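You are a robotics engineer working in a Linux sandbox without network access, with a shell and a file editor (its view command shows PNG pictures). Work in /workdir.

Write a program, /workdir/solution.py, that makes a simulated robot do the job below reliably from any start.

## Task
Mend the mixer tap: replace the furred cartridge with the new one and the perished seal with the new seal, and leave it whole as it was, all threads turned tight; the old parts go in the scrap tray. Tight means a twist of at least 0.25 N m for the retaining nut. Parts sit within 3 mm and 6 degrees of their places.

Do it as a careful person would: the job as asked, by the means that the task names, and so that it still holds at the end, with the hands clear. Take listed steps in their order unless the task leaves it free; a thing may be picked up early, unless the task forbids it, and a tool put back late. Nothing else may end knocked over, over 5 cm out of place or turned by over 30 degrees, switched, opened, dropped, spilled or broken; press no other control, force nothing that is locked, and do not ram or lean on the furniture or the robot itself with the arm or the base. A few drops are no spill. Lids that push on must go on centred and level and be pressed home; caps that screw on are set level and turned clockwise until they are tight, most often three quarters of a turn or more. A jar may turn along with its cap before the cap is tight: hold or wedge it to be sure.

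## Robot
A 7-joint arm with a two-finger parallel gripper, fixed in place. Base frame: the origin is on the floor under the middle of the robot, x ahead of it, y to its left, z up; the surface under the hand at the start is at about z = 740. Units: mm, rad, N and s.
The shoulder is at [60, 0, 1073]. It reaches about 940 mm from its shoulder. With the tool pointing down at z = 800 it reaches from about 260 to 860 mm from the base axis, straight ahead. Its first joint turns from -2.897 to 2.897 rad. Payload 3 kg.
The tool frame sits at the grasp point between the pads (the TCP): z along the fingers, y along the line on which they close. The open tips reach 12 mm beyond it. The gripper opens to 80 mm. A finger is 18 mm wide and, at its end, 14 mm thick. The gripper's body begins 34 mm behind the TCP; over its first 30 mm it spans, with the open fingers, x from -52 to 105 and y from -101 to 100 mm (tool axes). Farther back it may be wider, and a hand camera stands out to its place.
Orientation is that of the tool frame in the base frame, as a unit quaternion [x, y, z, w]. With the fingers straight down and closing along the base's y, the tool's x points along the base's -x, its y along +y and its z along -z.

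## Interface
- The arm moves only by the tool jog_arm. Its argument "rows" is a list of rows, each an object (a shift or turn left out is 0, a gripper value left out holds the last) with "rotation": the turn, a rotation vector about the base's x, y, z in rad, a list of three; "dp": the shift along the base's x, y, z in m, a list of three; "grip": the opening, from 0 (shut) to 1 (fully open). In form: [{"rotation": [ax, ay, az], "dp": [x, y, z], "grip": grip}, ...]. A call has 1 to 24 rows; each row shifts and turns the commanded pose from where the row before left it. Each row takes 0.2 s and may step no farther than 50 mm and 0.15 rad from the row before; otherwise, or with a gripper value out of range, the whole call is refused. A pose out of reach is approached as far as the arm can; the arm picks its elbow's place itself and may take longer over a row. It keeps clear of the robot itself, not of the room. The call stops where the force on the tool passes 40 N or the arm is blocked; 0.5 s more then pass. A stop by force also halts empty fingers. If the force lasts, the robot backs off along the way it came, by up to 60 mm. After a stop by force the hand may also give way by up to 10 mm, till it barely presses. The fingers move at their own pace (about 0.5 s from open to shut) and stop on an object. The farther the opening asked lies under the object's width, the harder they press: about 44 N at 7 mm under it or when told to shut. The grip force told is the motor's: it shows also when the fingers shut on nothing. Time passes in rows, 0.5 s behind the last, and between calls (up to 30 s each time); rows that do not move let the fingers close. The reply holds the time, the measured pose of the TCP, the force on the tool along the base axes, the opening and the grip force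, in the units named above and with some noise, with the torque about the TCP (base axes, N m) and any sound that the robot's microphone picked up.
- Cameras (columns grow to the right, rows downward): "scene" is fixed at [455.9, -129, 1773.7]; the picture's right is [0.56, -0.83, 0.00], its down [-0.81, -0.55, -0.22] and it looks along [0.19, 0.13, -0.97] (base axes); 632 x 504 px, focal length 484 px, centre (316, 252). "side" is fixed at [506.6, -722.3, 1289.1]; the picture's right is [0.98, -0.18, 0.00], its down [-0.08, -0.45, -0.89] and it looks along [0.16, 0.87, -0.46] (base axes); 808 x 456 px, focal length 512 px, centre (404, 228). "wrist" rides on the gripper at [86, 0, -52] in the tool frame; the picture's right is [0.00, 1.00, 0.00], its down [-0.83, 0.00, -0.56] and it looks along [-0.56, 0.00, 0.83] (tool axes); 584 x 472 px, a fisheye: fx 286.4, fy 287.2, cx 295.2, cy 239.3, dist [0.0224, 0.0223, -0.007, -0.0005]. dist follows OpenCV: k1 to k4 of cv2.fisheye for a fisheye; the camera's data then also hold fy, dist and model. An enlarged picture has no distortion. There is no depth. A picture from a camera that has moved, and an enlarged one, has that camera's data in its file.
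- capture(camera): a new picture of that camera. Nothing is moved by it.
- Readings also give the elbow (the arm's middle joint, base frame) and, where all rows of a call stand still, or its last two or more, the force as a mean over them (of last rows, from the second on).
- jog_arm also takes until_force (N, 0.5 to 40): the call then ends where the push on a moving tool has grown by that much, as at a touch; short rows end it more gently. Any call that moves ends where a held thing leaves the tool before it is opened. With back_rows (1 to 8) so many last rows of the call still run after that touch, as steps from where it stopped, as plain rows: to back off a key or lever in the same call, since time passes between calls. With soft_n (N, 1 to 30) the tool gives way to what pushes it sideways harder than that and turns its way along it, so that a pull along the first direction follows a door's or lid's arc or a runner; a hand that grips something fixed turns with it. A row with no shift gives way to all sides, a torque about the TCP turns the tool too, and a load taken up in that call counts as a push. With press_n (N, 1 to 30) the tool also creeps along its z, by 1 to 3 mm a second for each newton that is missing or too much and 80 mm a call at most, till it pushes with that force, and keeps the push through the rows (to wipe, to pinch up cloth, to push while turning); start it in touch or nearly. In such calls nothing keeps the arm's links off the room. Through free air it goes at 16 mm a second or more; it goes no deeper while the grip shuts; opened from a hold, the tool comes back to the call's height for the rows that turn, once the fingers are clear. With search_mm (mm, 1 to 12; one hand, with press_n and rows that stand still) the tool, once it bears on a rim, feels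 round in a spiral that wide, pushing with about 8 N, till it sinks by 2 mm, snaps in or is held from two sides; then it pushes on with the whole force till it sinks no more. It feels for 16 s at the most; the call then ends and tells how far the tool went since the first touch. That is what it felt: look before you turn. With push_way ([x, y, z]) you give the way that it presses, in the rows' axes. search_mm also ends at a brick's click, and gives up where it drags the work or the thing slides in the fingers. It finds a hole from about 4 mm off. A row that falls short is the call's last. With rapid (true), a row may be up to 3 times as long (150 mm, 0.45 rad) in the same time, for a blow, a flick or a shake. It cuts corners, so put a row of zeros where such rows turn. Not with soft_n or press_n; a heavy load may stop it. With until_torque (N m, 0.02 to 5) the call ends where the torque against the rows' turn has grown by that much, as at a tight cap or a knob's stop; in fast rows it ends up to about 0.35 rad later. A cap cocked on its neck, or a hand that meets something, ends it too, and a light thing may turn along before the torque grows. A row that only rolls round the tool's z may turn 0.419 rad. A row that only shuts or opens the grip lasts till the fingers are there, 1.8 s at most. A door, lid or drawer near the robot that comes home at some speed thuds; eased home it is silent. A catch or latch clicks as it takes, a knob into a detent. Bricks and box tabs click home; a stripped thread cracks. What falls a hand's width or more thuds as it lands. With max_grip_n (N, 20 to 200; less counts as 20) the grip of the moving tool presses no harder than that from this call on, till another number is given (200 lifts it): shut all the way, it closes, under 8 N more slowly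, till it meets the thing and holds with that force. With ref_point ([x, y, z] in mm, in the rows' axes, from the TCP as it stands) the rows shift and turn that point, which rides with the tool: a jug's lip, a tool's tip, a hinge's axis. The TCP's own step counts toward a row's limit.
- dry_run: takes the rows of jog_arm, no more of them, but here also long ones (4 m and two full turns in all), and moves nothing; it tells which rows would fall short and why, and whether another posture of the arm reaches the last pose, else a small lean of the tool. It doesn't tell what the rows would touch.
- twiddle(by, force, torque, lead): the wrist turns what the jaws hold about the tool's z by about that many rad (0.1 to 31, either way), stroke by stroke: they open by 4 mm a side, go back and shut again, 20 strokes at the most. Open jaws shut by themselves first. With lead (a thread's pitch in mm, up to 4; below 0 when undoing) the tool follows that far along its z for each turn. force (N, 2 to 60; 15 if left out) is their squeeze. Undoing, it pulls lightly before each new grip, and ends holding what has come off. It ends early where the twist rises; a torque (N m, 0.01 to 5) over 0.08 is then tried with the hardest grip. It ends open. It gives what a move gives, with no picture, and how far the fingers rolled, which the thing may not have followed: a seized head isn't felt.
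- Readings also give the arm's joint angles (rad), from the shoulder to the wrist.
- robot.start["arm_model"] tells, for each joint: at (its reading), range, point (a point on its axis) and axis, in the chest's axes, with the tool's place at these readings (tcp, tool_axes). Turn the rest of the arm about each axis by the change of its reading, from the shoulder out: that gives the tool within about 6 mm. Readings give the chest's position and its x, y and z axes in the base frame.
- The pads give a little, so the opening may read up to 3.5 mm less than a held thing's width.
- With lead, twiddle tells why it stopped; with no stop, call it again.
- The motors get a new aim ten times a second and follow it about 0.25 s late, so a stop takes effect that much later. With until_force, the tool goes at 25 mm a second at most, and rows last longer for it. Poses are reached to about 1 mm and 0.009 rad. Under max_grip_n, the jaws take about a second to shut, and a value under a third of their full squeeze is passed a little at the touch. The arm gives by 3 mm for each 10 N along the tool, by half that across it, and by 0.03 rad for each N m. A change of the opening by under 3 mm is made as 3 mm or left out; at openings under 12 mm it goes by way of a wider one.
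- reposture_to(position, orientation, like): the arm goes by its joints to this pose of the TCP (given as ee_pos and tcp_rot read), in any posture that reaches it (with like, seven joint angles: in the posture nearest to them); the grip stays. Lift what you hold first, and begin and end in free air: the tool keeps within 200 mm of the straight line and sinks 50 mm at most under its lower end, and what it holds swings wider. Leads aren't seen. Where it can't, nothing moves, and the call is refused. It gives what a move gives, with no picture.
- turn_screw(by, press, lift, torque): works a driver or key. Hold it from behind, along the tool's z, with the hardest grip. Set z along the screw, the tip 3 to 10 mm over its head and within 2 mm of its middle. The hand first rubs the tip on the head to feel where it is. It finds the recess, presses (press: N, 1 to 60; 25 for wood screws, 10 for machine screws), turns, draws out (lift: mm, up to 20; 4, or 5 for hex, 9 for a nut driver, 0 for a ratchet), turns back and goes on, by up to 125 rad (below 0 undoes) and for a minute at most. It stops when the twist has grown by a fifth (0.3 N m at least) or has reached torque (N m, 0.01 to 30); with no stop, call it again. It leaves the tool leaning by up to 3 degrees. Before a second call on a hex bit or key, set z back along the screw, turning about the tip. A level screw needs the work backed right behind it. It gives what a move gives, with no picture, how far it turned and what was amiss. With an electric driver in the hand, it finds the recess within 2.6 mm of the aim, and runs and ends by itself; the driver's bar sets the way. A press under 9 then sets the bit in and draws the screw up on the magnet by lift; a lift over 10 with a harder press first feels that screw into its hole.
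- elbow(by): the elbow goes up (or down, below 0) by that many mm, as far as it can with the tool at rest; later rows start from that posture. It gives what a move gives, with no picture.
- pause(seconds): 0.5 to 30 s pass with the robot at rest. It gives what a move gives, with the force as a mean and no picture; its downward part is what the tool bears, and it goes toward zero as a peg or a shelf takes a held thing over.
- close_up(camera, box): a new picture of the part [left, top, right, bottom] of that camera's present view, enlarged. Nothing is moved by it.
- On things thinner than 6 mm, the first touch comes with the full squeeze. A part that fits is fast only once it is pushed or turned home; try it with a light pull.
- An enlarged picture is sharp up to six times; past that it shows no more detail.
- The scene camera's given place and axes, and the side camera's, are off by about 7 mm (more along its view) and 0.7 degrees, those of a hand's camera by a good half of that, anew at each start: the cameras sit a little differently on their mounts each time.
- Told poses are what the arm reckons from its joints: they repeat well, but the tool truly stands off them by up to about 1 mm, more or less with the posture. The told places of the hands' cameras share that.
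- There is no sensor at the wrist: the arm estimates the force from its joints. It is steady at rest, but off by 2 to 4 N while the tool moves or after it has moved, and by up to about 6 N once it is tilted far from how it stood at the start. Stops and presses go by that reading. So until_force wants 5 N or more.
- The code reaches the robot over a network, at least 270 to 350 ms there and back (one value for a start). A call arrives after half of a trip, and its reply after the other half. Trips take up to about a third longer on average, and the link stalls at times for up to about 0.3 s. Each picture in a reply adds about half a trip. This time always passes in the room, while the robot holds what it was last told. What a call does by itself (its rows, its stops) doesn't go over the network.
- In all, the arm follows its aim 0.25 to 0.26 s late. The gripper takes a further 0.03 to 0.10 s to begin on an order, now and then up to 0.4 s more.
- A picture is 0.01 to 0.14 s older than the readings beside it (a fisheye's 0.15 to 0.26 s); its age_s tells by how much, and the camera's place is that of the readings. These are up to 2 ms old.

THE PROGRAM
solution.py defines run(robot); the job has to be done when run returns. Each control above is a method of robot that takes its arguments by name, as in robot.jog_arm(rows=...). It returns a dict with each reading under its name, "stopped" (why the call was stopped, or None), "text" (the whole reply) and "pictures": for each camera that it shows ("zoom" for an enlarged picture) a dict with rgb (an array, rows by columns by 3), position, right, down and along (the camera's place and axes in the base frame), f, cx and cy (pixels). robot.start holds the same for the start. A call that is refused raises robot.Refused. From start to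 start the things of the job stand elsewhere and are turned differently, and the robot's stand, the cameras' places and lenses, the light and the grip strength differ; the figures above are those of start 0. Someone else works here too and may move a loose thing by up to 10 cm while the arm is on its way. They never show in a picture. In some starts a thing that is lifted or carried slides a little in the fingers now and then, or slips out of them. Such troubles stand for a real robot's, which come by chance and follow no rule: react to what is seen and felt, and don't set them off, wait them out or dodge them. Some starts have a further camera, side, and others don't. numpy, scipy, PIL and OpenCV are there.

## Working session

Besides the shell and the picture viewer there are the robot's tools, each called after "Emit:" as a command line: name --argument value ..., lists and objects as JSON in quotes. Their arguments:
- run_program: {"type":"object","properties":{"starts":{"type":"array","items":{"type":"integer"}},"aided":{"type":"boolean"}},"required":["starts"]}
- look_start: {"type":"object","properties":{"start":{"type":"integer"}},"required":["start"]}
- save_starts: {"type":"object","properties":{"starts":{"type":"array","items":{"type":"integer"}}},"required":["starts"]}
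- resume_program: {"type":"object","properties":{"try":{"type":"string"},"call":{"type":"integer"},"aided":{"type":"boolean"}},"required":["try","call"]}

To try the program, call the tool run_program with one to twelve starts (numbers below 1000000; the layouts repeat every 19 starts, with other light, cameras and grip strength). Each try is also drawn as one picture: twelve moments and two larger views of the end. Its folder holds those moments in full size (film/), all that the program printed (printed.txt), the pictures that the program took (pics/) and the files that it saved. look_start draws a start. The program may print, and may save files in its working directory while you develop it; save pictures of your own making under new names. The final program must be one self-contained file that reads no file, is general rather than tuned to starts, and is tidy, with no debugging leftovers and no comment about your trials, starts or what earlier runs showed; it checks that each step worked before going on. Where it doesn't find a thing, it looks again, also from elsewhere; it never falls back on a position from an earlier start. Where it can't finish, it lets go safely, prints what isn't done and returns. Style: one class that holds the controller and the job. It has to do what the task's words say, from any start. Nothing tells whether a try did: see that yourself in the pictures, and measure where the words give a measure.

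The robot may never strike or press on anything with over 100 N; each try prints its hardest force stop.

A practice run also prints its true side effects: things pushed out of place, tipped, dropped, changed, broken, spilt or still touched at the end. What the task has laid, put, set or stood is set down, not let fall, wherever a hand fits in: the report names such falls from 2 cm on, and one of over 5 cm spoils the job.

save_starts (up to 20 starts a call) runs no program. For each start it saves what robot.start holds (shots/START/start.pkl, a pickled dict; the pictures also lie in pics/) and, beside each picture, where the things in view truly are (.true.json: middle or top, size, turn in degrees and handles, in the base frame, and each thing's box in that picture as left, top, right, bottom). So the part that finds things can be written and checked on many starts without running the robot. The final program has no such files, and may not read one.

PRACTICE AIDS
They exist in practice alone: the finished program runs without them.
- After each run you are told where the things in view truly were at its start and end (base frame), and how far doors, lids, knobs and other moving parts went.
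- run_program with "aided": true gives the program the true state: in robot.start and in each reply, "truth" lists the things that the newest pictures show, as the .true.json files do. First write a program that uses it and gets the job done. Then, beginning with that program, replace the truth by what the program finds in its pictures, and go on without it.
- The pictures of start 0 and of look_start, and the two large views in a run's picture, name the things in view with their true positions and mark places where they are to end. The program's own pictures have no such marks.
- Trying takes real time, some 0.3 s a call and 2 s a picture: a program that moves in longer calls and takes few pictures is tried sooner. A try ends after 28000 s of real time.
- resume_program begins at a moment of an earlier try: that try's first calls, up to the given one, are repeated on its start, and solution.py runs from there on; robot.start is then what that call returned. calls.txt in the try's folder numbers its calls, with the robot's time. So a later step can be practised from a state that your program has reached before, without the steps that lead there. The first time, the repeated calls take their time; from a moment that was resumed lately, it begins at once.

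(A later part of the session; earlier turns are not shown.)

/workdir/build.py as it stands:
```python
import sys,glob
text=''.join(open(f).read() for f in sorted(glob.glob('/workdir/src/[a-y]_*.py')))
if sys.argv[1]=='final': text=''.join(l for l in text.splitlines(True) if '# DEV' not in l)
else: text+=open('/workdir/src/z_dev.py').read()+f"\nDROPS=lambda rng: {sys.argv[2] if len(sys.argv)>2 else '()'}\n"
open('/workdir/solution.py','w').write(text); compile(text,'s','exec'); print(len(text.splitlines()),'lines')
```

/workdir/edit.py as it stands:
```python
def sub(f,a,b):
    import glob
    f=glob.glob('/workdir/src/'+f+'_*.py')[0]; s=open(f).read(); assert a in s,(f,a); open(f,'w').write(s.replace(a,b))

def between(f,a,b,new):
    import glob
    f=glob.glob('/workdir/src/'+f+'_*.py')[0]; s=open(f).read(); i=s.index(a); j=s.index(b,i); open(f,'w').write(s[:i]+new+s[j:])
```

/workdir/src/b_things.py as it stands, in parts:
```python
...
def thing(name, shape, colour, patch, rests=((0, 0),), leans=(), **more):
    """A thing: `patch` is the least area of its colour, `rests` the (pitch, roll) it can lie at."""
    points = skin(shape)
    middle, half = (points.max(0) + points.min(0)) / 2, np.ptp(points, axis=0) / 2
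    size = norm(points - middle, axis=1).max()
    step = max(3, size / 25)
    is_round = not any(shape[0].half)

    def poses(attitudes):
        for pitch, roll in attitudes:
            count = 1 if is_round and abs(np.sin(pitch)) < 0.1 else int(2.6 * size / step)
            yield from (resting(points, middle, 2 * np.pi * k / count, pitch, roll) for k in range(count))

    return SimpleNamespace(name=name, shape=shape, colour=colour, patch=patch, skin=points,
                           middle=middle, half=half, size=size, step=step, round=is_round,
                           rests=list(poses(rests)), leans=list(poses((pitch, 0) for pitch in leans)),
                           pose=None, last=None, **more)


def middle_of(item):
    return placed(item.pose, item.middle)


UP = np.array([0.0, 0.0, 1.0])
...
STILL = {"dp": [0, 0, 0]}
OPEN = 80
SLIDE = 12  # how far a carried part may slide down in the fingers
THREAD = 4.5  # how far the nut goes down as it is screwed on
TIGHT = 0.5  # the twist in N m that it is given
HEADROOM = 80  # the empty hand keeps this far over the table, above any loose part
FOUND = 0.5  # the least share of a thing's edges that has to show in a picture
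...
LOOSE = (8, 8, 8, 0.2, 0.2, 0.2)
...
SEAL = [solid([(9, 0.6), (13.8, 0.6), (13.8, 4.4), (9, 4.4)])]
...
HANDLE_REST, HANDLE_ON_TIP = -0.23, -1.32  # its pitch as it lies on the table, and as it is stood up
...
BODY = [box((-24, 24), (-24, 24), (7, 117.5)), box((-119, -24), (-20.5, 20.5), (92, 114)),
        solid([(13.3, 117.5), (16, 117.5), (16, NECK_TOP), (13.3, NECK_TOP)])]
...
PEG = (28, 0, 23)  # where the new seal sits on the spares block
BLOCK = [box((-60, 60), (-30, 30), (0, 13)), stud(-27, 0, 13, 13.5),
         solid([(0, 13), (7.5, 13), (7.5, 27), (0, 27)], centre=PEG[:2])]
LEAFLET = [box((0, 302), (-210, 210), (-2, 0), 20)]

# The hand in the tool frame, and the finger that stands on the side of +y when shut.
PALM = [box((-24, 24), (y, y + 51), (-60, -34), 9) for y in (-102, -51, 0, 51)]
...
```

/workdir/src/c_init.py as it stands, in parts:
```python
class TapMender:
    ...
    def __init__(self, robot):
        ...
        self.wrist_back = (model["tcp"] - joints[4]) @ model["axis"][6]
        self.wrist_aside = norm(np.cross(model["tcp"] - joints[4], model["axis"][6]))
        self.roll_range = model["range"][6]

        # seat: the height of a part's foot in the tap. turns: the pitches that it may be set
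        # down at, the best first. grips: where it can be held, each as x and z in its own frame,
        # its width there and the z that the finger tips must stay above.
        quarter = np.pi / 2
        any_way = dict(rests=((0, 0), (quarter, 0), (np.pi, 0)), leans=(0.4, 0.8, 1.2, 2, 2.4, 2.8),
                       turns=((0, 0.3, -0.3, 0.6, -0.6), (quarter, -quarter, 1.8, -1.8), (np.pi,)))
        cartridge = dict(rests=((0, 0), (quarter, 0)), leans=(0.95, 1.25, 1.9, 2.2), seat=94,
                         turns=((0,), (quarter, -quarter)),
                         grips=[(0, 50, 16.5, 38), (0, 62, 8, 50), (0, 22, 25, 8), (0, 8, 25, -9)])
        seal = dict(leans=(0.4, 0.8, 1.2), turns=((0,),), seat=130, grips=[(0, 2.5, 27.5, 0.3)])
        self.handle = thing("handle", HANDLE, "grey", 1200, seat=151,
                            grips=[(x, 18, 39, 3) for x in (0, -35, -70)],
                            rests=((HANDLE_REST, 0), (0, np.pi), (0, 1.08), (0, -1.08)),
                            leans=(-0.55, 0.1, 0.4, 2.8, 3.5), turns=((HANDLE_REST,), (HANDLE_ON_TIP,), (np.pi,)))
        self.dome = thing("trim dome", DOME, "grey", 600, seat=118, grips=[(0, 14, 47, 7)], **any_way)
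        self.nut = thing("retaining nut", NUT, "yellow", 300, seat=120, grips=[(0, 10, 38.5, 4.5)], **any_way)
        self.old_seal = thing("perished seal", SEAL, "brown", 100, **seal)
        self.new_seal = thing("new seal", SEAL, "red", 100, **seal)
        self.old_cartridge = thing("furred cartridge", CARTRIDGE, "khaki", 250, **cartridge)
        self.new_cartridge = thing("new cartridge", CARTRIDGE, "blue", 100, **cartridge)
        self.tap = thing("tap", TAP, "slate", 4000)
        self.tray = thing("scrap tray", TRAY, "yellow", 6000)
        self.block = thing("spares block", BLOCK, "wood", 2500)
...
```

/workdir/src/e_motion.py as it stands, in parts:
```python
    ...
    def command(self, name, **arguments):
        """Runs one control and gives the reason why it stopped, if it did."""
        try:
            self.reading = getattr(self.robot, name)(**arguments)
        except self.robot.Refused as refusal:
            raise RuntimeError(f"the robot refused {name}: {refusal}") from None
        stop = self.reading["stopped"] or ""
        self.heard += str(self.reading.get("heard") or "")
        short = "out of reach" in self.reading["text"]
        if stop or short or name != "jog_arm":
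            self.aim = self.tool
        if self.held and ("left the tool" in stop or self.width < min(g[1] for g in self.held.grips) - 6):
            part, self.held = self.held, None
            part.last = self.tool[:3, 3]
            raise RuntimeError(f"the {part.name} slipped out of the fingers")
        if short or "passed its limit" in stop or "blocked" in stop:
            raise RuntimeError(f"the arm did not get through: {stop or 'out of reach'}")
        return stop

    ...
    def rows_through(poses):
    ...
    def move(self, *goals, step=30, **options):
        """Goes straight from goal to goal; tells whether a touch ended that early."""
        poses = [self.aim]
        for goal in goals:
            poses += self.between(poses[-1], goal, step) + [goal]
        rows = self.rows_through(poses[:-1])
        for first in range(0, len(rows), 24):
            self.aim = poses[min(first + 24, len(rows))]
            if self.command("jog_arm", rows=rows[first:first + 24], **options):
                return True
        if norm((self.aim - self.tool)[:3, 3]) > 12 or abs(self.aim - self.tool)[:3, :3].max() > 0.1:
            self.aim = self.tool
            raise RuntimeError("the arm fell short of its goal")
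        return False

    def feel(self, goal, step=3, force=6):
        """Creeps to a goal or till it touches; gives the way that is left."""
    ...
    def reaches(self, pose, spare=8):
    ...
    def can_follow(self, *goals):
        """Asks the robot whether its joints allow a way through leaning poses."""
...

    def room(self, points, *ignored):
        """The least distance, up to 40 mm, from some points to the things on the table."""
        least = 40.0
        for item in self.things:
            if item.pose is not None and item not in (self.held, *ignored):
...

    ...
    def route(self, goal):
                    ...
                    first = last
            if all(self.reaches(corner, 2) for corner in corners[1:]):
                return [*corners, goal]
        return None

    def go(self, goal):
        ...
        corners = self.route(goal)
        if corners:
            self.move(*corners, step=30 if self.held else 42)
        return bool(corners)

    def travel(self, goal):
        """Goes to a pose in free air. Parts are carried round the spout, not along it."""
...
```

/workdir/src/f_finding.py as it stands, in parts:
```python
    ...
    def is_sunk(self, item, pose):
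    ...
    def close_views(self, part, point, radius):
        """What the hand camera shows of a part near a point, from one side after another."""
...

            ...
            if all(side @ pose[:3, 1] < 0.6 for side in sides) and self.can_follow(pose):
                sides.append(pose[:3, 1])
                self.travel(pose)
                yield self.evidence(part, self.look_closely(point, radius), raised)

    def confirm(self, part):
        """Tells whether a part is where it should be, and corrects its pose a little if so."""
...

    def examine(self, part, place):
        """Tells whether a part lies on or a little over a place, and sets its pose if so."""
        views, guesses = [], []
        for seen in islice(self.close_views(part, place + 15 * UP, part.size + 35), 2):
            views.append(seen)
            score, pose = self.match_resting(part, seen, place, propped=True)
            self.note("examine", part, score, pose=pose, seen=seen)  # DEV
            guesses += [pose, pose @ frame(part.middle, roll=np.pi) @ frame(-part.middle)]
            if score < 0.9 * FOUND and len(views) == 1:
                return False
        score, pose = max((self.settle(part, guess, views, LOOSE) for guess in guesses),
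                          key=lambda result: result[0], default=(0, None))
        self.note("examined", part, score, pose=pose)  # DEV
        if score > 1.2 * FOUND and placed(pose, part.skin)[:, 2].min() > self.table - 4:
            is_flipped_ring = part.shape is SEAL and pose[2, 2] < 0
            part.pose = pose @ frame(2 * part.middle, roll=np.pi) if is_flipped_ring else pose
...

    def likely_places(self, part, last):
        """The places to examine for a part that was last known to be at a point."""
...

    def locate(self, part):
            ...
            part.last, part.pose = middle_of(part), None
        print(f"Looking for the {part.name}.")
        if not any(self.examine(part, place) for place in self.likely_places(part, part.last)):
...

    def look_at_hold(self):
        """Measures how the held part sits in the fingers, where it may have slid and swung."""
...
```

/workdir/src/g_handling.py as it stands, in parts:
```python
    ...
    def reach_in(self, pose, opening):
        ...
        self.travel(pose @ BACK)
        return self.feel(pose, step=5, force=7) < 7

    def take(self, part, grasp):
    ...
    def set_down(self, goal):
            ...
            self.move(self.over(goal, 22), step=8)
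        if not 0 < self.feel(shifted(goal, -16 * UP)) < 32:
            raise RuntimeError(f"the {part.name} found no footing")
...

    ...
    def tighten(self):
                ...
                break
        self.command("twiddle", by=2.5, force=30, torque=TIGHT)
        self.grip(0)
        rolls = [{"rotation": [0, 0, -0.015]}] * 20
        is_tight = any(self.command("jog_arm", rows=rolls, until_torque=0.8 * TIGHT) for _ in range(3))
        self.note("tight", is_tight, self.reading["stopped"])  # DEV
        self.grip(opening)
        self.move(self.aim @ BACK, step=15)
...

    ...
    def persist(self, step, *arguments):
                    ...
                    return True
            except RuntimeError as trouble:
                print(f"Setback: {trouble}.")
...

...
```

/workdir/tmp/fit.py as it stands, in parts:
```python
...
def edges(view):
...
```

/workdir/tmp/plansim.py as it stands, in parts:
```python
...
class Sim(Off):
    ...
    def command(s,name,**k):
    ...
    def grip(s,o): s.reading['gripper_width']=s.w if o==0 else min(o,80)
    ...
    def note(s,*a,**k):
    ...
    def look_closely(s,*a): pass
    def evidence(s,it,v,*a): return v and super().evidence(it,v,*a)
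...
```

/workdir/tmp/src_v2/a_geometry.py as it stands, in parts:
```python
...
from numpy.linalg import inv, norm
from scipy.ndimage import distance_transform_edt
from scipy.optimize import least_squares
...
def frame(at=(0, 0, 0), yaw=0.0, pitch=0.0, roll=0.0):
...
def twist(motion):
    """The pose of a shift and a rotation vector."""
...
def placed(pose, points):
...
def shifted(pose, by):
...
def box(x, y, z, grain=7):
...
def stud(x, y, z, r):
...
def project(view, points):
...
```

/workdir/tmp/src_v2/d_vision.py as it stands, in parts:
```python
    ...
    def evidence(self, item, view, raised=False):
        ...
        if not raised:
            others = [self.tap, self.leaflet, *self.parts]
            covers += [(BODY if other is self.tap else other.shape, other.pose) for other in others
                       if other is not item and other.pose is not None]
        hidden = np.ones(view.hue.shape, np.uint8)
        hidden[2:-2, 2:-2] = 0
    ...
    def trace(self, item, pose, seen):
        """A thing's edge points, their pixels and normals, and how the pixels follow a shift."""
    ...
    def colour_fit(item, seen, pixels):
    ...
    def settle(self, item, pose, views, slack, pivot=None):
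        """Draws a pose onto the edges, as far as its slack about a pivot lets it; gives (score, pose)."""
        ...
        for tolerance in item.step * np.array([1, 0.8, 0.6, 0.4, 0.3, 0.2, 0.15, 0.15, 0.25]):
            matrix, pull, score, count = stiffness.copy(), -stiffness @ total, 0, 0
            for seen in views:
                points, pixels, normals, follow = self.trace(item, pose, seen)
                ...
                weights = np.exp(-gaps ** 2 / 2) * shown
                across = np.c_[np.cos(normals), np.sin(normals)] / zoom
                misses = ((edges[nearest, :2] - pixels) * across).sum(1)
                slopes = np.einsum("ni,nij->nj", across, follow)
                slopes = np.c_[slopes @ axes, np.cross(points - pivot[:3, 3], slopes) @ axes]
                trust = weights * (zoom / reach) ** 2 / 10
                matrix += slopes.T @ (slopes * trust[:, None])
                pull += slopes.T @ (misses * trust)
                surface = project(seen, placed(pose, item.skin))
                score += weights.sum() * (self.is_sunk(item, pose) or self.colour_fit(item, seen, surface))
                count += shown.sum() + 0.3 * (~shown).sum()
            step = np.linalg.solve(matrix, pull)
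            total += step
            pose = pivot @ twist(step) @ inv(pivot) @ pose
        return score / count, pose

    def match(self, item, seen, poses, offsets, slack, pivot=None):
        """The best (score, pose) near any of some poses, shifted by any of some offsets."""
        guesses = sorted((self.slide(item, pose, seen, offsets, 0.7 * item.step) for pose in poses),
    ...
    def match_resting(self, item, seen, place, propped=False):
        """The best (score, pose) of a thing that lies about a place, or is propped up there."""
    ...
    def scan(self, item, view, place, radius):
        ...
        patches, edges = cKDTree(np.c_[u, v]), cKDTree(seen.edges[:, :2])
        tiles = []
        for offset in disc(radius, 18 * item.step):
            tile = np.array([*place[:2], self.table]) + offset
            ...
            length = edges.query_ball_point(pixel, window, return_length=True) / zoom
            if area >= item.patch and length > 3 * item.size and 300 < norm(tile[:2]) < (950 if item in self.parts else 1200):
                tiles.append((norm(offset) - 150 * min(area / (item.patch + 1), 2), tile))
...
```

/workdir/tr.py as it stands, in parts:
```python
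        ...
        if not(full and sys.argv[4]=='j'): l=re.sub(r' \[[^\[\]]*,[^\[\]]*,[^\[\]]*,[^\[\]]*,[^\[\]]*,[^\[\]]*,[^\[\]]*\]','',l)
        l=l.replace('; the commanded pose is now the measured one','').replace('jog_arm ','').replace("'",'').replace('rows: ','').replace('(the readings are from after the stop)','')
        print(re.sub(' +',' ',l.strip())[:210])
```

```bash
cd /workdir; cat /tmp/bash_jobs.1000/5a11eba01494/stdout | cut -c1-130; cat > sb.py <<'E'
import sys,re,subprocess
# sb.py run k before after [mode]: trace round the k-th setback
run=sys.argv[1]; N=[int(l.split()[1]) for l in open(f'runs/{run}/trace.txt') if 'SETBACK' in l]
n=N[int(sys.argv[2])]; print('==',run,N,flush=True)
subprocess.run(['python3','tr.py',run,str(n-int(sys.argv[3])),str(n+int(sys.argv[4])),*sys.argv[5:]])
E
sed -i "s/\.replace('(the readings are from after the stop)','')/.replace('(the readings are from after the stop)','').replace('the force on the tool changed by as much as was asked','TOUCH').split('; the commanded pose now')[0]/" tr.py
python3 sb.py 034_start20 2 8 8 j; python3 sb.py 034_start27 1 14 10 j
```

```text
120
9 L8 scrap perished seal t0 [-101.   25.] h0 FAIL 13s 
14 L2 scrap perished seal t0 [-83.  49.] h0 FAIL 7s 
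20 L16 fit new seal t0 [-45. -22.] h0 FAIL 13s 
28 L12 scrap perished seal t0 [42. 64.] h0 FAIL 6s 
41 L12 take_off handle t14 [-89. -17.] h-56 FAIL 24s 
42 L1 scrap furred cartridge t90 [36. 47.] h158 FAIL 29s push y120 l-63 [33.  0.]
44 L12 fit new cartridge t90 [-89.  43.] h56 FAIL 12s 
46 L9 take_off handle t180 [  21. -107.] h176 FAIL 13s push y60 l17 [-33.   0.]
60 L3 fit retaining nut t90 [-93.  43.] h-160 FAIL 9s 
62 L8 fit handle t62 [ 17. -51.] h176 FAIL 5s push y90 l39 [ 3. 42.]
74 L3 scrap perished seal t0 [-45.  42.] h0 FAIL 7s 
76 L10 scrap perished seal t0 [-96.  15.] h0 FAIL 11s 
78 L13 fit trim dome t180 [-81.  17.] h0 FAIL 20s 
79 L2 take_off handle t14 [  52. -111.] h24 FAIL 2s 
81 L1 fit trim dome t180 [49. 27.] h0 FAIL 14s 
88 L9 fit new seal t0 [-1. 45.] h0 FAIL 14s push y120 l-49 [-83.   0.]
90 L12 fit retaining nut t180 [-46. -20.] h0 FAIL 36s push y-90 l-63 [-31.  31.]
96 L15 scrap furred cartridge t90 [-42.  44.] h0 FAIL 23s 
108 L0 scrap perished seal t0 [-86. -62.] h0 FAIL 8s 
119 L8 take_off handle t62 [-166.   14.] h40 FAIL 16s push y-60 l44 [ 27. -32.]
== 034_start20 [48, 66, 185, 218, 354, 358, 362, 367]
## 177 435 examine handle [175.6 360.8 753.4] tilt 8 ERR [-379.4 146.8 -5.6] 90 0.66
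178 {13} 745.4 [206.6, 364.5, 857.8] [-0.4, -0.9, -1.2] 18.5 [-0.351, -0.318, 1.672, 2.709, 0.693, 0.506, -0.342]
## 180 442 examine handle [202.9 393. 752.7] tilt 62 ERR [-352.1 179. -6.3] 90 0.48
## 180 442 examined handle [204.6 395.3 747.8] tilt 61 ERR [-350.4 181.3 -11.2] 90 0.46
185 {17} 793.3 [144.5, 315.5, 854.3] [0.1, -0.9, -1.3] 18.5 [-1.564, 0.14, 2.852, 2.918, -0.663, 0.422, 2.072]
## 185 481 SETBACK the arm did not get through: out of reach
186 {17} 797.9 [402.2, 169.5, 1086.0] [-0.9, -2.2, -2.3] 18.5 [-1.775, 0.764, 2.36, 2.522, -0.538, 1.26, 0.52]
189 {16} 820.0 [205.3, 357.6, 855.4] [0.4, -1.0, 0.4] 18.5 [-0.946, 0.012, 2.124, 2.775, -0.026, 0.37, 1.204]
## 191 506 examine handle [174.3 353.1 753.2] tilt 11 ERR [-380.7 139.1 -5.8] 90 0.61
192 {13} 832.6 [205.4, 357.3, 856.2] [-0.2, -1.2, -0.1] 18.5 [-0.846, 0.021, 2.021, 2.773, -0.042, 0.38, 0.171]
== 034_start27 [51, 63, 64, 84, 120, 205, 214, 239]
49 {3} 111.7 [690.5, 38.6, 949.7] [0.3, 0.6, -1.0] 38.4 [-0.216, 0.49, 0.321, 1.7, -0.152, 1.15, 0.152]
## 49 33 set down handle [661. 38.5 942.7] tilt 1 [475.1 138.1 760.4] [ 0. -4.]
## 49 33 INJECT handle [661. 38.5 942.7] tilt 1 [ -9.9 26.7 208.4]
50 {4} 113.4 [657.1, 116.9, 949.2] [0.2, -0.3, -0.3] 48.4 [-0.169, 0.431, 0.398, 1.81, -0.145, 1.105, 0.284]
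51 {3} 115.0 [657.1, 117.4, 949.1] [-0.2, -0.7, 0.2] 0.0 [-0.169, 0.431, 0.398, 1.808, -0.143, 1.107, 0.283]
## 51 33 SETBACK the handle slipped out of the fingers
52 {3} 116.6 [657.1, 117.4, 949.1] [-0.2, -0.7, 0.2] 12.1 [-0.169, 0.431, 0.398, 1.808, -0.143, 1.107, 0.283]
53 {11} 119.7 [529.9, 95.1, 1086.1] [0.2, -0.3, -1.5] 12.1 [-0.223, -0.236, 0.401, 2.272, 0.099, 1.087, -0.059]
56 {19} 129.0 [817.7, 152.5, 856.1] [-0.5, 1.1, -0.9] 12.1 [0.037, 1.011, 0.271, 1.079, -0.264, 1.086, 0.307]
## 58 48 examine handle [818.8 154.3 749.9] tilt 179 ERR [ 0.8 -1.7 -1.1] 180 0.83
59 {13} 145.4 [817.7, 152.6, 856.0] [0.1, 0.1, -0.8] 12.1 [0.143, 0.99, 0.091, 1.091, -0.087, 1.063, 1.281]
## 61 59 examine handle [818.8 153.5 749.8] tilt 180 ERR [ 0.8 -2.5 -1.2] 180 0.82
## 61 59 examined handle [818.6 154. 750.4] tilt 180 ERR [ 0.6 -2. -0.6] 180 0.81
## 61 62 drag handle [818.6 154. 750.4] tilt 180 [802.2 130.2 768.3] [120. 63.] [-75. 25. 0.] 32.1
62 {3} 161.7 [817.7, 152.6, 856.0] [0.1, 0.2, -0.7] 31.9 [0.143, 0.99, 0.091, 1.091, -0.087, 1.063, 1.281]
63 {24} 164.6 [810.1, 155.2, 848.1] [1.3, 2.0, -0.7] 31.9 [0.106, 1.312, 0.22, 0.501, -0.087, 1.531, 0.578]
## 63 62 SETBACK the arm did not get through: out of reach
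64 {24} 166.8 [807.3, 155.1, 856.8] [-0.1, 1.7, -0.1] 31.9 [0.131, 1.312, 0.192, 0.471, -0.103, 1.569, 0.4]
## 64 63 SETBACK the arm did not get through: out of reach
65 {24} 173.0 [816.3, 155.1, 850.5] [-0.2, 0.5, -0.5] 31.9 [-0.03, 0.995, 0.372, 1.166, -0.417, 1.004, -2.185]
66 {10} 175.8 [819.7, 154.3, 850.5] [-1.5, 1.2, -0.5] 31.9 [-0.103, 1.087, 0.532, 1.045, -0.524, 1.133, -3.182]
## 68 64 confirm handle [818.5 154.1 750.4] tilt 179 ERR [ 0.5 -1.9 -0.6] 180 0.9
## 68 66 drag handle [818.5 154.1 750.4] tilt 179 [802.2 130.1 768.3] [120. 63.] [-75. 25. 0.] 32.04
69 {3} 181.0 [819.7, 154.3, 850.5] [-1.5, 1.3, -0.4] 31.9 [-0.103, 1.087, 0.532, 1.045, -0.524, 1.133, -3.18]
70 {20} 186.1 [780.7, 169.6, 791.8] [-0.8, -0.1, -0.1] 31.9 [0.691, 1.108, -0.374, 1.314, -0.96, 1.012, -0.927]
71 {11, until_force: 7} 189.1 [802.2, 130.5, 767.5] [0.6, 2.7, 0.1] 31.9 [0.621, 1.183, -0.387, 1.248, -0.972, 0.956, -0.937]
72 {3} 190.7 [802.2, 130.9, 767.7] [-0.2, 2.7, 0.0] 21.7 [0.623, 1.182, -0.389, 1.25, -0.972, 0.955, -0.935]
73 {1, until_force: 6} 191.7 [802.2, 131.0, 769.7] [-1.2, 1.9, -1.7] 21.7 [0.623, 1.178, -0.389, 1.251, -0.972, 0.956, -0.939]
```

```bash
cd /workdir && python3 tr.py 034_start27 74 84 j | cut -c1-170; python3 tr.py 034_start27 85 240 | grep -v "examine " | cut -c1-130; echo; python3 tr.py 034_start20 48 176 | grep -v "examined" | cut -c1-110 | head -20
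```

```text
74 {20, until_force: 9} 196.5 [726.3, 155.5, 769.5] [-0.5, 0.2, -0.4] 21.7 [0.759, 1.014, -0.394, 1.566, -1.026, 0.946, -0.777]
75 {4, until_force: 6} 198.0 [726.2, 155.4, 767.6] [0.3, 1.4, 0.9] 21.7 [0.757, 1.018, -0.394, 1.564, -1.028, 0.946, -0.775] stopped in row 4: TOUCH
76 {3} 199.6 [726.2, 155.4, 767.6] [0.5, 1.5, 0.4] 31.9 [0.757, 1.018, -0.394, 1.564, -1.028, 0.946, -0.775]
77 {5} 201.4 [704.4, 194.0, 790.5] [-0.4, 0.2, -1.0] 31.9 [0.817, 0.955, -0.37, 1.6, -1.002, 1.016, -0.78]
78 {20} 206.5 [743.0, 179.1, 849.0] [2.1, 0.6, -0.5] 31.9 [-0.188, 0.846, 0.559, 1.524, -0.517, 0.923, -3.054]
## 80 67 confirm handle [741.4 178.3 749.5] tilt 180 ERR [-0.6 -2.7 -1.5] 180 0.89
## 80 70 take handle [741.4 178.3 749.5] tilt 180 [744.8 183.3 750.9] [56. 1.] 59
81 {3} 213.2 [743.3, 179.2, 849.3] [1.6, 0.6, 0.0] 58.9 [-0.188, 0.846, 0.559, 1.522, -0.517, 0.923, -3.054]
82 {24} 219.2 [745.4, 183.2, 834.6] [-0.4, 1.1, 0.5] 58.9 [0.197, 0.794, 0.082, 1.503, -0.103, 0.867, -0.654]
84 {10, until_force: 7} 223.3 [745.0, 182.2, 752.7] [0.2, 0.9, -0.2] 58.9 [0.202, 0.953, 0.075, 1.452, -0.115, 0.761, -0.648] stopped in row 10: the force on the tool pas
## 84 70 SETBACK the arm did not get through: stopped in row 10: the force on the tool passed its limit at 40 N
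## 89 71 confirm handle [741.6 178.1 749.2] tilt 179 ERR [-0.4 -2.9 -1.8] 180 0.89
## 89 74 take handle [741.6 178.1 749.2] tilt 179 [744.9 183.1 750.4] [56. 2.] 59
## 96 74 set down handle [740.2 178.4 781.8] tilt 179 [ 434.4 -241.9 752.7] [-0. 1.]
## 101 77 hold handle [ 427.3 -242.9 777.4] tilt 177 ERR [-1.7 -0.9 1.4] 179 0.59 [-0.1 0.1 -3.3]
## 109 78 confirm handle [ 431.5 -243.5 753.9] tilt 179 ERR [ 2.5 -2.5 2.9] 180 0.85
## 111 82 take handle [ 431.5 -243.5 753.9] tilt 179 [ 402.6 -243.7 757.7] [ 0. -29.] 59
## 118 83 set down handle [ 431.2 -244.4 786.7] tilt 179 [ 439.3 -242.1 813.5] [-2. 76.]
## 118 83 INJECT handle [ 431.2 -244.4 786.7] tilt 179 [-253.8 -280.5 99.7]
## 120 83 SETBACK the handle slipped out of the fingers
## 130 128 examined handle [ 157.3 -410.5 787.3] tilt 60 ERR [-274.7 -168.5 -1.7] 90 0.43
## 136 144 examined handle [ 180.4 -248.2 762.3] tilt 7 ERR [-251.6 -6.2 -26.7] 90 0.42
## 142 162 examined handle [ 205.5 -372.8 750.8] tilt 66 ERR [-226.5 -130.8 -38.2] 90 0.48
## 155 228 examined handle [ -70.5 -379.1 781.9] tilt 3 ERR [-502.5 -137.1 -7.1] 90 0.5
## 161 243 examined handle [ -13.5 -659.5 785. ] tilt 12 ERR [-445.5 -417.5 -4. ] 90 0.46
## 168 265 examined handle [724.8 51. 925.5] tilt 160 ERR [292.8 293. 136.5] 90 0.32
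## 177 292 examined handle [617.7 37.1 857.9] tilt 21 ERR [185.7 279.1 68.9] 90 0.49
## 186 380 examined handle [ 275.7 -714.2 786.6] tilt 14 ERR [-156.3 -472.2 -2.4] 90 0.44
## 192 395 examined handle [ 205.5 -460.4 750.6] tilt 67 ERR [-226.5 -218.4 -38.4] 90 0.53
## 200 411 examined handle [ 213.7 -169.3 761.6] tilt 62 ERR [-218.3 72.7 -27.4] 90 0.36
## 205 455 SETBACK the arm did not get through: out of reach
## 213 491 examined handle [ 887.5 -261.8 763. ] tilt 30 ERR [455.5 -19.8 -26. ] 90 0.5
## 214 492 SETBACK the arm did not get through: out of reach
## 223 523 examined handle [ 157. -439. 788.1] tilt 59 ERR [-275. -197. -0.9] 90 0.46
## 229 543 examined handle [ 183.2 -252.6 778.1] tilt 61 ERR [-248.8 -10.6 -10.9] 90 0.4
## 235 558 examined handle [ 191.8 -296.2 756.1] tilt 61 ERR [-240.2 -54.2 -32.9] 90 0.43
## 239 610 SETBACK the arm did not get through: out of reach
## 240 610 END 976.3

## 48 49 SETBACK the handle slipped out of the fingers
## 55 65 examine handle [575.8 179.7 746.2] tilt 16 ERR [ 0.8 -0.3 -0.8] 13 0.88
## 58 76 examine handle [575.8 179.6 747.5] tilt 14 ERR [ 0.8 -0.4 0.5] 13 0.89
## 58 77 take handle [575.4 179.7 747.7] tilt 13 [568.2 181.5 753.1] [-15. 1.] 59
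## 64 77 set down handle [575. 179.9 780.2] tilt 13 [522.1 220. 752.4] [0. 1.]
## 64 77 INJECT handle [575. 179.9 780.2] tilt 13 [-136.5 154.5 37.1]
## 66 77 SETBACK the handle slipped out of the fingers
## 73 101 examine handle [556.4 219.8 757.2] tilt 63 ERR [ 1.4 5.8 -1.8] 90 0.4
## 76 111 examine handle [202.8 377.1 756.6] tilt 65 ERR [-352.2 163.1 -2.4] 90 0.76
## 79 120 examine handle [229.9 415.2 793.5] tilt 32 ERR [-325.1 201.2 34.5] 90 0.52
## 83 130 examine handle [208.5 224.9 754.9] tilt 62 ERR [-346.5 10.9 -4.1] 90 0.59
## 86 140 examine handle [207.1 227.5 757.3] tilt 178 ERR [-347.9 13.5 -1.7] 90 0.51
## 93 181 examine handle [202.4 287.2 756. ] tilt 66 ERR [-352.6 73.2 -3. ] 90 0.71
## 96 190 examine handle [234.8 340.8 762.1] tilt 32 ERR [-320.2 126.8 3.1] 90 0.52
## 99 199 examine handle [201.1 335.7 759.2] tilt 67 ERR [-353.9 121.7 0.2] 90 0.74
## 102 208 examine handle [229.9 364.1 793.7] tilt 32 ERR [-325.1 150.1 34.7] 90 0.53
## 106 216 examine handle [219.1 171.6 772.1] tilt 61 ERR [-335.9 -42.4 13.1] 90 0.66
## 110 223 examine handle [232.5 181.6 762.3] tilt 32 ERR [-322.5 -32.4 3.3] 90 0.59
## 114 230 examine handle [688.5 18.8 906.6] tilt 60 ERR [ 133.5 -195.2 147.6] 90 0.43
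## 117 236 examine handle [697.7 40.3 906.8] tilt 157 ERR [ 142.7 -173.7 147.8] 90 0.48
```

```bash
cd /workdir; python3 sb.py 034_start19 2 22 12 | cut -c1-140; python3 sb.py 034_start21 2 48 14 | grep -v "examine " | cut -c1-140; grep "passed its limit" runs/034_start21/trace.txt | cut -c1-130;  python3 sb.py 034_start22 1 6 0 a | cut -c1-140; python3 sb.py 034_start22 2 2 0 | cut -c1-140
```

```text
== 034_start19 [49, 158, 231, 288, 327, 366, 405, 444, 483, 522]
## 213 100 confirm new cartridge [736. 40.9 871.9] tilt 0 ERR [-2. 1.9 1.9] 0 0.85
## 216 100 tray spares block [ 643.7 -209.1 754.2] tilt 0 ERR [0.7 1.9 1.2] 0 0.78
## 219 100 confirm new seal [ 639.4 -236.4 766.2] tilt 0 ERR [0.4 2.6 1.2] 0 0.97
## 219 103 take new seal [ 639.4 -236.4 766.2] tilt 0 [ 639.4 -236.4 776.3] [ 1. -0.] 47.5
## 226 104 INJECT new seal [693. -64.6 929.4] tilt 1 [-11.2 -26.3 199.8]
## 231 105 hold new seal [736.7 41.3 929.7] tilt 1 ERR [-137.3 260.3 177.7] 57 0.5 [0. 0. 0.]
## 231 105 SETBACK the new seal has slid too far in the fingers
## 235 107 hold new seal [736.6 41.2 962.6] tilt 1 ERR [-137.4 260.2 210.6] 57 0.5 [0. 0. 0.]
## 235 107 set down new seal [736.6 41.2 962.6] tilt 1 [412.2 316.9 752.5] [-0. 0.]
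## 239 109 hold new seal [412.6 316.4 767.2] tilt 0 ERR [-461.4 535.4 15.2] 57 0.5 [0. 0. 0.]
== 034_start21 [93, 195, 214, 243, 246, 249, 252, 255, 258]
## 166 97 INJECT perished seal [743.3 194.9 928.4] tilt 0 [-45. 105.2 125.3]
## 171 97 tray scrap tray [779.5 353.2 752.3] tilt 0 ERR [ 1.5 1.2 -1.7] 0 0.66
## 171 97 set down perished seal [778.6 332. 815.9] tilt 0 [780.8 335.3 755.4] [ 5. -5.]
## 174 98 hold perished seal [779.8 334.4 770. ] tilt 0 ERR [ 38.8 141.4 28. ] 0 0.5 [0. 0. 0.]
## 180 98 tray scrap tray [778.4 353.1 753.8] tilt 0 ERR [-0.6 1.1 -0.2] 0 0.59
## 183 99 confirm perished seal [779.7 334.8 747.6] tilt 0 ERR [ 38.7 141.8 5.6] 0 0
## 186 99 confirm perished seal [779.7 334.8 747.6] tilt 0 ERR [ 38.7 141.8 5.6] 0 0.0
## 195 101 examined perished seal [740.9 193.7 743.2] tilt 1 ERR [-0.1 0.7 1.2] 0 0.96
## 195 101 SETBACK the perished seal is not in the scrap tray
## 198 102 confirm perished seal [741.1 193.7 743.3] tilt 1 ERR [0.1 0.7 1.3] 0 0.98
## 198 106 take perished seal [741.1 193.7 743.3] tilt 1 [741. 193.8 754. ] [-75. -5.] 47.5
## 207 108 tray scrap tray [781.5 352.4 754.4] tilt 0 ERR [2.5 0.4 0.4] 0 0.56
## 207 108 set down perished seal [778.8 336. 816.2] tilt 0 [783. 334.7 756.8] [65. -5.]
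## 207 108 INJECT perished seal [778.8 336. 816.2] tilt 0 [ -8.2 244.5 41.6]
## 212 108 hold perished seal [781.2 336.7 746.5] tilt 2 ERR [0.2 1.7 0.5] 0 0.9 [ 1. 1.4 24.6]
## 214 108 SETBACK the perished seal found no footing
## 218 110 hold perished seal [797.1 319.9 769.6] tilt 0 ERR [ 16.1 -15.1 23.6] 0 0.5 [0. 0. 0.]
## 218 110 set down perished seal [797.1 319.9 769.6] tilt 0 [ 469.1 -192.2 776.7] [60. -6.]
## 223 111 hold perished seal [ 467.3 -188.2 767.1] tilt 0 ERR [-313.7 -523.2 21.1] 0 0.5 [0. 0. 0.]
227 jog_arm {'rows': 3} 593.6 [466.6, -190.5, 753.4] [1.6, -2.1, 0.2] 10.4 [-0.742, 0.461, 0.251, 2.508, 0.01, 0.202, -1.571] stop
== 034_start22 [48, 63, 217, 242, 277, 306, 330, 361, 393, 431]
## 58 61 examine handle [591. 119.9 751.4] tilt 178 ERR [1. 0.9 0.4] 180 0.8
## 58 61 examined handle [591. 120.1 751.9] tilt 178 ERR [1. 1.1 0.9] 180 0.82
59 dry_run {3}
60 dry_run {8}
## 60 65 take handle [591. 120.1 751.9] tilt 178 [562.7 114.2 755.3] [ 12. -24.] 59
61 {3} 164.7 [591.7, 119.8, 857.2] [-1.0, -1.2, 1.3] 59.1
62 {15} 168.8 [543.3, 110.1, 799.1] [-1.5, -1.8, -0.5] 59.1
63 {10, until_force: 7} 171.8 [562.1, 113.9, 755.1] [-2.2, -1.6, -0.1] 59.1 stopped in row 10: the force on the tool passed its limit at 40 
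## 63 65 SETBACK the arm did not get through: stopped in row 10: the force on the tool passed its limit at 40 N
== 034_start22 [48, 63, 217, 242, 277, 306, 330, 361, 393, 431]
## 215 225 INJECT furred cartridge [738.8 41. 926.5] tilt 0 [-22.4 52.1 199.9]
## 217 225 SETBACK the furred cartridge slipped out of the fingers
```

```bash
cd /workdir; python3 tr.py 034_start21 228 246 | cut -c1-140; python3 tr.py 034_start25 48 140 | grep -v "examine \|hold\|dome\|nut" | cut -c1-140; grep -h "TW\|tight" runs/034_start25/trace.txt | cut -c1-200
```

```text
## 231 112 confirm perished seal [ 467.1 -188.5 718.5] tilt 0 ERR [-313.9 -523.5 -27.5] 0 0
## 234 112 confirm perished seal [ 467.1 -188.5 718.5] tilt 0 ERR [-313.9 -523.5 -27.5] 0 0
## 240 114 examine perished seal [663. -96.3 748.5] tilt 1 ERR [-118. -431.3 2.5] 0 0.75
## 243 115 examine perished seal [ 662.6 -101.1 742.7] tilt 4 ERR [-118.4 -436.1 -3.3] 0 0.7
## 243 115 examined perished seal [661.7 -96.3 750.9] tilt 5 ERR [-119.3 -431.3 4.9] 0 0.67
## 243 119 SETBACK the hand cant get at the perished seal
## 246 119 confirm perished seal [661.7 -96. 750.8] tilt 4 ERR [-119.3 -431. 4.8] 0 0.68
## 246 126 SETBACK the hand cant get at the perished seal
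## 48 40 SETBACK the handle slipped out of the fingers
## 58 66 examined handle [703.6 319.2 756.9] tilt 63 ERR [0.6 0.2 1.9] 61 0.86
## 58 66 push handle [703.6 319.2 756.9] tilt 63 [737.2 323.1 784.4] [30. -0.] [-32. -27.2 -0. ]
## 73 104 examined handle [690.3 311.8 747.7] tilt 15 ERR [ 0.3 -0.2 0.7] 13 0.9
## 73 104 take handle [690.3 311.8 747.7] tilt 15 [703.1 288.8 761.5] [-61. -1.] 59
## 79 104 set down handle [688.7 311.6 780.5] tilt 15 [644.4 339.4 761.7] [-0. 1.]
## 79 104 INJECT handle [688.7 311.6 780.5] tilt 15 [-80.3 188.8 45. ]
## 81 104 SETBACK the handle slipped out of the fingers
## 91 147 examined handle [623.2 337.1 748.3] tilt 13 ERR [0.2 0.1 1.3] 13 0.88
## 91 147 take handle [623.2 337.1 748.3] tilt 13 [649.3 331.7 761.4] [-13. 1.] 59
## 97 147 set down handle [621.7 334.5 780.5] tilt 13 [644.4 339.4 761.7] [0. 1.]
## 107 148 confirm handle [616.6 337.2 747.5] tilt 13 ERR [ 1.6 -0.8 0.5] 13 0.92
## 135 0 TW -16 461.0 [737.6, 139.8, 882.3] [-0.6, -0.6, 0.6] 58.1 {fingers rolled: -16.005} [738.0, 140.0, 874.0] 106.0 0
## 136 0 TW -5 479.0 [738.4, 140.2, 888.5] [-0.2, -0.7, -0.1] 38.2 {fingers rolled: -3.665} it has come off its thread and is still held [73
## 135 0 TW -16 461.0 [737.6, 139.8, 882.3] [-0.6, -0.6, 0.6] 58.1 {'fingers rolled': -16.005}  [738.0, 140.0, 874.0] 106.0 0
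## 136 0 TW -5 479.0 [738.4, 140.2, 888.5] [-0.2, -0.7, -0.1] 38.2 {'fingers rolled': -3.665} it has come off its thread and is still held [738.0, 139.0, 880.0] -43.0 1
## 276 0 TW 17 830.5 [738.0, 139.8, 880.1] [-0.6, -0.1, 2.0] 58.5 {'fingers rolled': 17.0}  [738.0, 140.0, 870.0] -163.0 0
## 277 0 TW 5 872.6 [738.4, 138.6, 880.0] [-1.2, 0.1, 0.9] 58.1 {'fingers rolled': 3.037} it turns too hard, or the strokes slip, at about 0.77 N m [738.0, 140.0, 870.0] 68.0 0
## 278 0 TW 2.5 900.1 [738.3, 140.0, 880.0] [-0.5, -0.8, 1.9] 56.6 {'fingers rolled': 2.496}  [738.0, 140.0, 870.0] 68.0 0
## 280 199 tight True stopped in row 3: the torque grew by the amount asked; the commanded pose is now the measured one
```

```bash
cd /workdir && python3 - <<'E'
from edit import *
sub('e','min(g[1] for g in self.held.grips) - 6','min(grip[2] for grip in self.held.grips) - 6')
# orientation-balanced score
sub('d','''            matrix, pull, score, count = stiffness.copy(), -stiffness @ total, 0, 0
''','''            matrix, pull = stiffness.copy(), -stiffness @ total
            found, due = np.zeros((2, 2)), np.eye(2) / 1000  # the length of edges, by their direction
''')
between('d','                across = np.c_[np.cos(normals)','    def match(','''                across = np.c_[np.cos(normals), np.sin(normals)]
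                misses = ((edges[nearest, :2] - pixels) * across).sum(1) / zoom
                slopes = np.einsum("ni,nij->nj", across, follow) / zoom
                slopes = np.c_[slopes @ axes, np.cross(points - pivot[:3, 3], slopes) @ axes]
                trust = weights * (zoom / reach) ** 2 / 10
                matrix += slopes.T @ (slopes * trust[:, None])
                pull += slopes.T @ (misses * trust)
                surface = project(seen, placed(pose, item.skin))
                colour = self.is_sunk(item, pose) or self.colour_fit(item, seen, surface)
                found += across.T * weights @ across * colour
                due += across.T * np.where(shown, 1, 0.3) @ across
            step = np.linalg.solve(matrix, pull)
            total += step
            pose = pivot @ twist(step) @ inv(pivot) @ pose
        return min(found.trace() / due.trace(), eigvalsh(found, due)[0] + 0.25), pose

''')
sub('a','from scipy.ndimage','from scipy.linalg import eigvalsh\nfrom scipy.ndimage')
sub('a','leans=list(poses((pitch, 0) for pitch in leans))','leans=list(poses(leans))')
sub('a','''    """A thing: `patch` is the least area of its colour, `rests` the (pitch, roll) it can lie at."""''','''    """A thing. patch: the least area of its colour. rests, leans: each (pitch, roll) it can lie or lean at."""''')
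sub('c','leans=(0.4, 0.8, 1.2, 2, 2.4, 2.8),','leans=[(k * 0.39, 0) for k in (1, 2, 3, 5, 6, 7)],')
sub('c','leans=(0.95, 1.25, 1.9, 2.2), seat=94,','leans=[(k * 0.31, 0) for k in (1, 2, 3, 4, 6, 7)], seat=94,')
sub('c','leans=(0.4, 0.8, 1.2),','leans=[(k * 0.39, 0) for k in (1, 2, 3, 4)],')
between('c','                            rests=((HANDLE_REST','        self.dome =','''                            rests=((HANDLE_REST, 0), (quarter, 0),
                                   *((0, roll) for roll in (np.pi, 1.08, -1.08, quarter, -quarter))),
                            leans=(*((pitch, 0) for pitch in (-0.55, 0.1, 0.4, 2.8, 3.5)),
                                   *((0, roll) for roll in (0.5, -0.5, 2.1, -2.1, 2.6, -2.6))),
                            turns=((HANDLE_REST,), (HANDLE_ON_TIP,), (np.pi,)))
''')
sub('d','''            others = [self.tap, self.leaflet, *self.parts]
            covers += [(BODY if other is self.tap else other.shape, other.pose) for other in others
                       if other is not item and other.pose is not None]
''','''            others = [(BODY, self.tap), (PRINT, self.leaflet), ([RECESS], self.block)]
            covers += [(shape, other.pose) for shape, other in others + [(part.shape, part) for part in self.parts]
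                       if other is not item and other.pose is not None]
''')
sub('b','''BLOCK = [box((-60, 60), (-30, 30), (0, 13)), stud(-27, 0, 13, 13.5),''','''RECESS = stud(-27, 0, 13, 16.5)
BLOCK = [box((-60, 60), (-30, 30), (0, 13)), RECESS,''')
sub('b','''(-2, 0), 20)]
''','''(-2, 0), 20)]
PRINT = [box((35, 302), (-210, 210), (-2, 0), 20)]  # the leaflet's drawings, which look like parts
''')
sub('d',' and 300 < norm(tile[:2]) < (950 if item in self.parts else 1200):',' and tile[0] > 240 and norm(tile[:2]) < farthest:')
sub('d','        tiles = []\n','        tiles, farthest = [], 950 if item in self.parts else 1200\n')
sub('f','''                sides.append(pose[:3, 1])
                self.travel(pose)
                yield self.evidence(part, self.look_closely(point, radius), raised)
''','''                sides.append(pose[:3, 1])
                with suppress(RuntimeError):
                    self.travel(pose)
                    yield self.evidence(part, self.look_closely(point, radius), raised)
''')
between('f','    def examine','    def likely_places','''    def examine(self, part, place):
        """The best (score, pose) of a part on or a little over a place, as seen from two sides."""
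        views, guesses = [], []
        for seen in islice(self.close_views(part, place + 15 * UP, part.size + 35), 2):
            views.append(seen)
            score, pose = self.match_resting(part, seen, place, propped=True)
            self.note("examine", part, score, pose=pose, seen=seen)  # DEV
            guesses += [pose, flipped(part, pose)]
            if score < 0.9 * FOUND and len(views) == 1:
                return 0, None
        results = [self.settle(part, guess, views, LOOSE) for guess in guesses]
        return max(((score, pose) for score, pose in results if placed(pose, part.skin)[:, 2].min() > self.table - 4),
                   key=itemgetter(0), default=(0, None))

''')
between('f','        print(f"Looking for','    def look_at_hold','''        score, pose = 0, None
        for place in self.likely_places(part, part.last):
            score, pose = max((score, pose), self.examine(part, place), key=itemgetter(0))
            if score > 1.48 * FOUND:
                break
        self.note("examined", part, score, pose=pose)  # DEV
        if score < 1.2 * FOUND:
            raise RuntimeError(f"the {part.name} is nowhere to be seen")
        part.pose = flipped(part, pose) if part.shape is SEAL and pose[2, 2] < 0 else pose

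''')
sub('a','def middle_of','''def flipped(item, pose):
    return pose @ frame(item.middle, roll=np.pi) @ frame(-item.middle)


def middle_of''')
sub('e','''        if corners:
            self.move(*corners, step=30 if self.held else 42)
        return bool(corners)
''','''        if not (corners and self.can_follow(*corners)):
            return False
        self.move(*corners, step=30 if self.held else 42)
        return True
''')
sub('e','''            if all(self.reaches(corner, 2) for corner in corners[1:]):
''','''            way = (pose for a, b in zip(corners, corners[1:]) for pose in self.between(a, b, 80, 0.3))
            if all(self.reaches(pose, 2) for pose in way):
''')
between('e','        poses = [self.aim]\n        for goal in goals:\n            poses += self.between(poses[-1], goal, 400','    def room','''        for turn in (0.4, 0.8, 1.6):
            poses = [self.aim]
            for goal in goals:
                poses += self.between(poses[-1], goal, 400, turn)
            if len(poses) <= ROWS + 1:
                with suppress(self.robot.Refused):
                    return "would fall short" not in self.robot.dry_run(rows=self.rows_through(poses))
        return False

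''')
sub('e','range(0, len(rows), 24)','range(0, len(rows), ROWS)'); sub('e','first + 24','first + ROWS'); sub('b','OPEN = 80','ROWS = 24  # the most in one call\nOPEN = 80')
sub('g','''        return self.feel(pose, step=5, force=7) < 7
''','''        return not self.feel(pose @ frame(-10 * UP), step=4, force=7) and self.feel(pose, step=1.5, force=7) < 7
''')
sub('g','self.feel(shifted(goal, -16 * UP))','self.feel(shifted(goal, -16 * UP), step=2)')
sub('g','''        self.command("twiddle", by=2.5, force=30, torque=TIGHT)
''','')
sub('g','''        is_tight = any(self.command("jog_arm", rows=rolls, until_torque=0.8 * TIGHT) for _ in range(3))
        self.note("tight", is_tight, self.reading["stopped"])  # DEV
''','''        stops = (self.command("jog_arm", rows=rolls, until_torque=TIGHT) for _ in range(5))
        is_tight = len(list(islice(filter(None, stops), 2))) == 2
        self.note("tight", is_tight, self.reading["finger_force"], self.robot.truth.get("retaining nut", {}).get("yaw"))  # DEV
''')
sub('b','TIGHT = 0.5  # the twist in N m that it is given','TIGHT = 0.4  # the twist in N m that it has to stand')
sub('g','except RuntimeError as trouble:','except (RuntimeError, ValueError) as trouble:')
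E
python3 build.py dev "set(rng.choice(np.arange(1,15),4,replace=False))"; export OMP_NUM_THREADS=1; python3 tmp/plansim.py 0 5 | cut -c1-420 & timeout 500 python3 tmp/t3.py > tmp/t3.txt; wait; awk -F'|' '{print $2}' tmp/t3.txt | awk '{printf "%s ",$1}'; grep -c . tmp/t3.txt; grep -E '^[^(]*\(\[(\]|[0-9]{2})' tmp/t3.txt | cut -c1-170
```

```text
1506 lines
0 55 hand y0 l-9 w39>585,200 y0 l4 | dome w47>498,40 | nut w38>518,-100 | seal w28>762,292 y58 l-0 | cart w16>763,328 y-2 l0 | cart y60 l-0 w16>FIT | seal w28>FIT | nut w38>FIT | dome w47>FIT | hand y0 l-1 w39>FIT y0 l-14
5 49 hand y0 l-9 w39>555,-30 y0 l4 | dome w47>588,130 | nut w38>508,-170 | seal w28>747,199 y-23 l-0 | cart w16>725,227 y7 l0 | cart y-75 l18 w8>FIT y0 l18 | seal w28>FIT | nut w38>FIT | dome w47>FIT | hand y0 l9 w39>FIT y0 l-5
0Traceback (most recent call last):
  File "<stdin>", line 26, in <module>
  File "/workdir/edit.py", line 3, in sub
    f=glob.glob('/workdir/src/'+f+'_*.py')[0]; s=open(f).read(); assert a in s,(f,a); open(f,'w').write(s.replace(a,b))
                                                                        ^^^^^^
AssertionError: ('/workdir/src/a_geometry.py', 'leans=list(poses((pitch, 0) for pitch in leans))')
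Traceback (most recent call last):
  File "/workdir/tmp/t3.py", line 12, in <module>
    t0=time.time(); P=m.scan(it,m.load(l),[x for x in L if x['tag']=='lost '+n][0]['p'],350)
                      ~~~~~~^^^^^^^^^^^^^^^^^^^^^^^^^^^^^^^^^^^^^^^^^^^^^^^^^^^^^^^^^^^^^^^^
  File "<string>", line 504, in scan
  File "<string>", line 409, in evidence
  File "<string>", line 43, in placed
TypeError: 'NoneType' object is not subscriptable
```

```bash
cd /workdir && sed -i 's/assert a in s,(f,a); /a in s or print("MISSING",f,a[:70]); /' edit.py && python3 - <<'E'
from edit import *
sub('a','leans=list(poses((pitch, 0) for pitch in leans))','leans=list(poses(leans))')
E
grep -n "leans" src/*.py | cut -c1-110; ls $(ls -dt /tmp/bash_jobs.1000/* | sed -n 2p)
```

```text
MISSING /workdir/src/a_geometry.py leans=list(poses((pitch, 0) for pitch in leans))
src/b_things.py:12:def thing(name, shape, colour, patch, rests=((0, 0),), leans=(), **more):
src/b_things.py:27:                           rests=list(poses(rests)), leans=list(poses((pitch, 0) for pitch 
src/c_init.py:29:        any_way = dict(rests=((0, 0), (quarter, 0), (np.pi, 0)), leans=(0.4, 0.8, 1.2, 2, 2.4
src/c_init.py:31:        cartridge = dict(rests=((0, 0), (quarter, 0)), leans=(0.95, 1.25, 1.9, 2.2), seat=94,
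src/c_init.py:34:        seal = dict(leans=(0.4, 0.8, 1.2), turns=((0,),), seat=130, grips=[(0, 2.5, 27.5, 0.3
src/c_init.py:38:                            leans=(-0.55, 0.1, 0.4, 2.8, 3.5), turns=((HANDLE_REST,), (HANDLE
src/d_vision.py:158:        poses, heights = (item.rests + item.leans, (0, 8, 16, 24, 32)) if propped else (it
pid
rc
stderr
stdout
waiter
```

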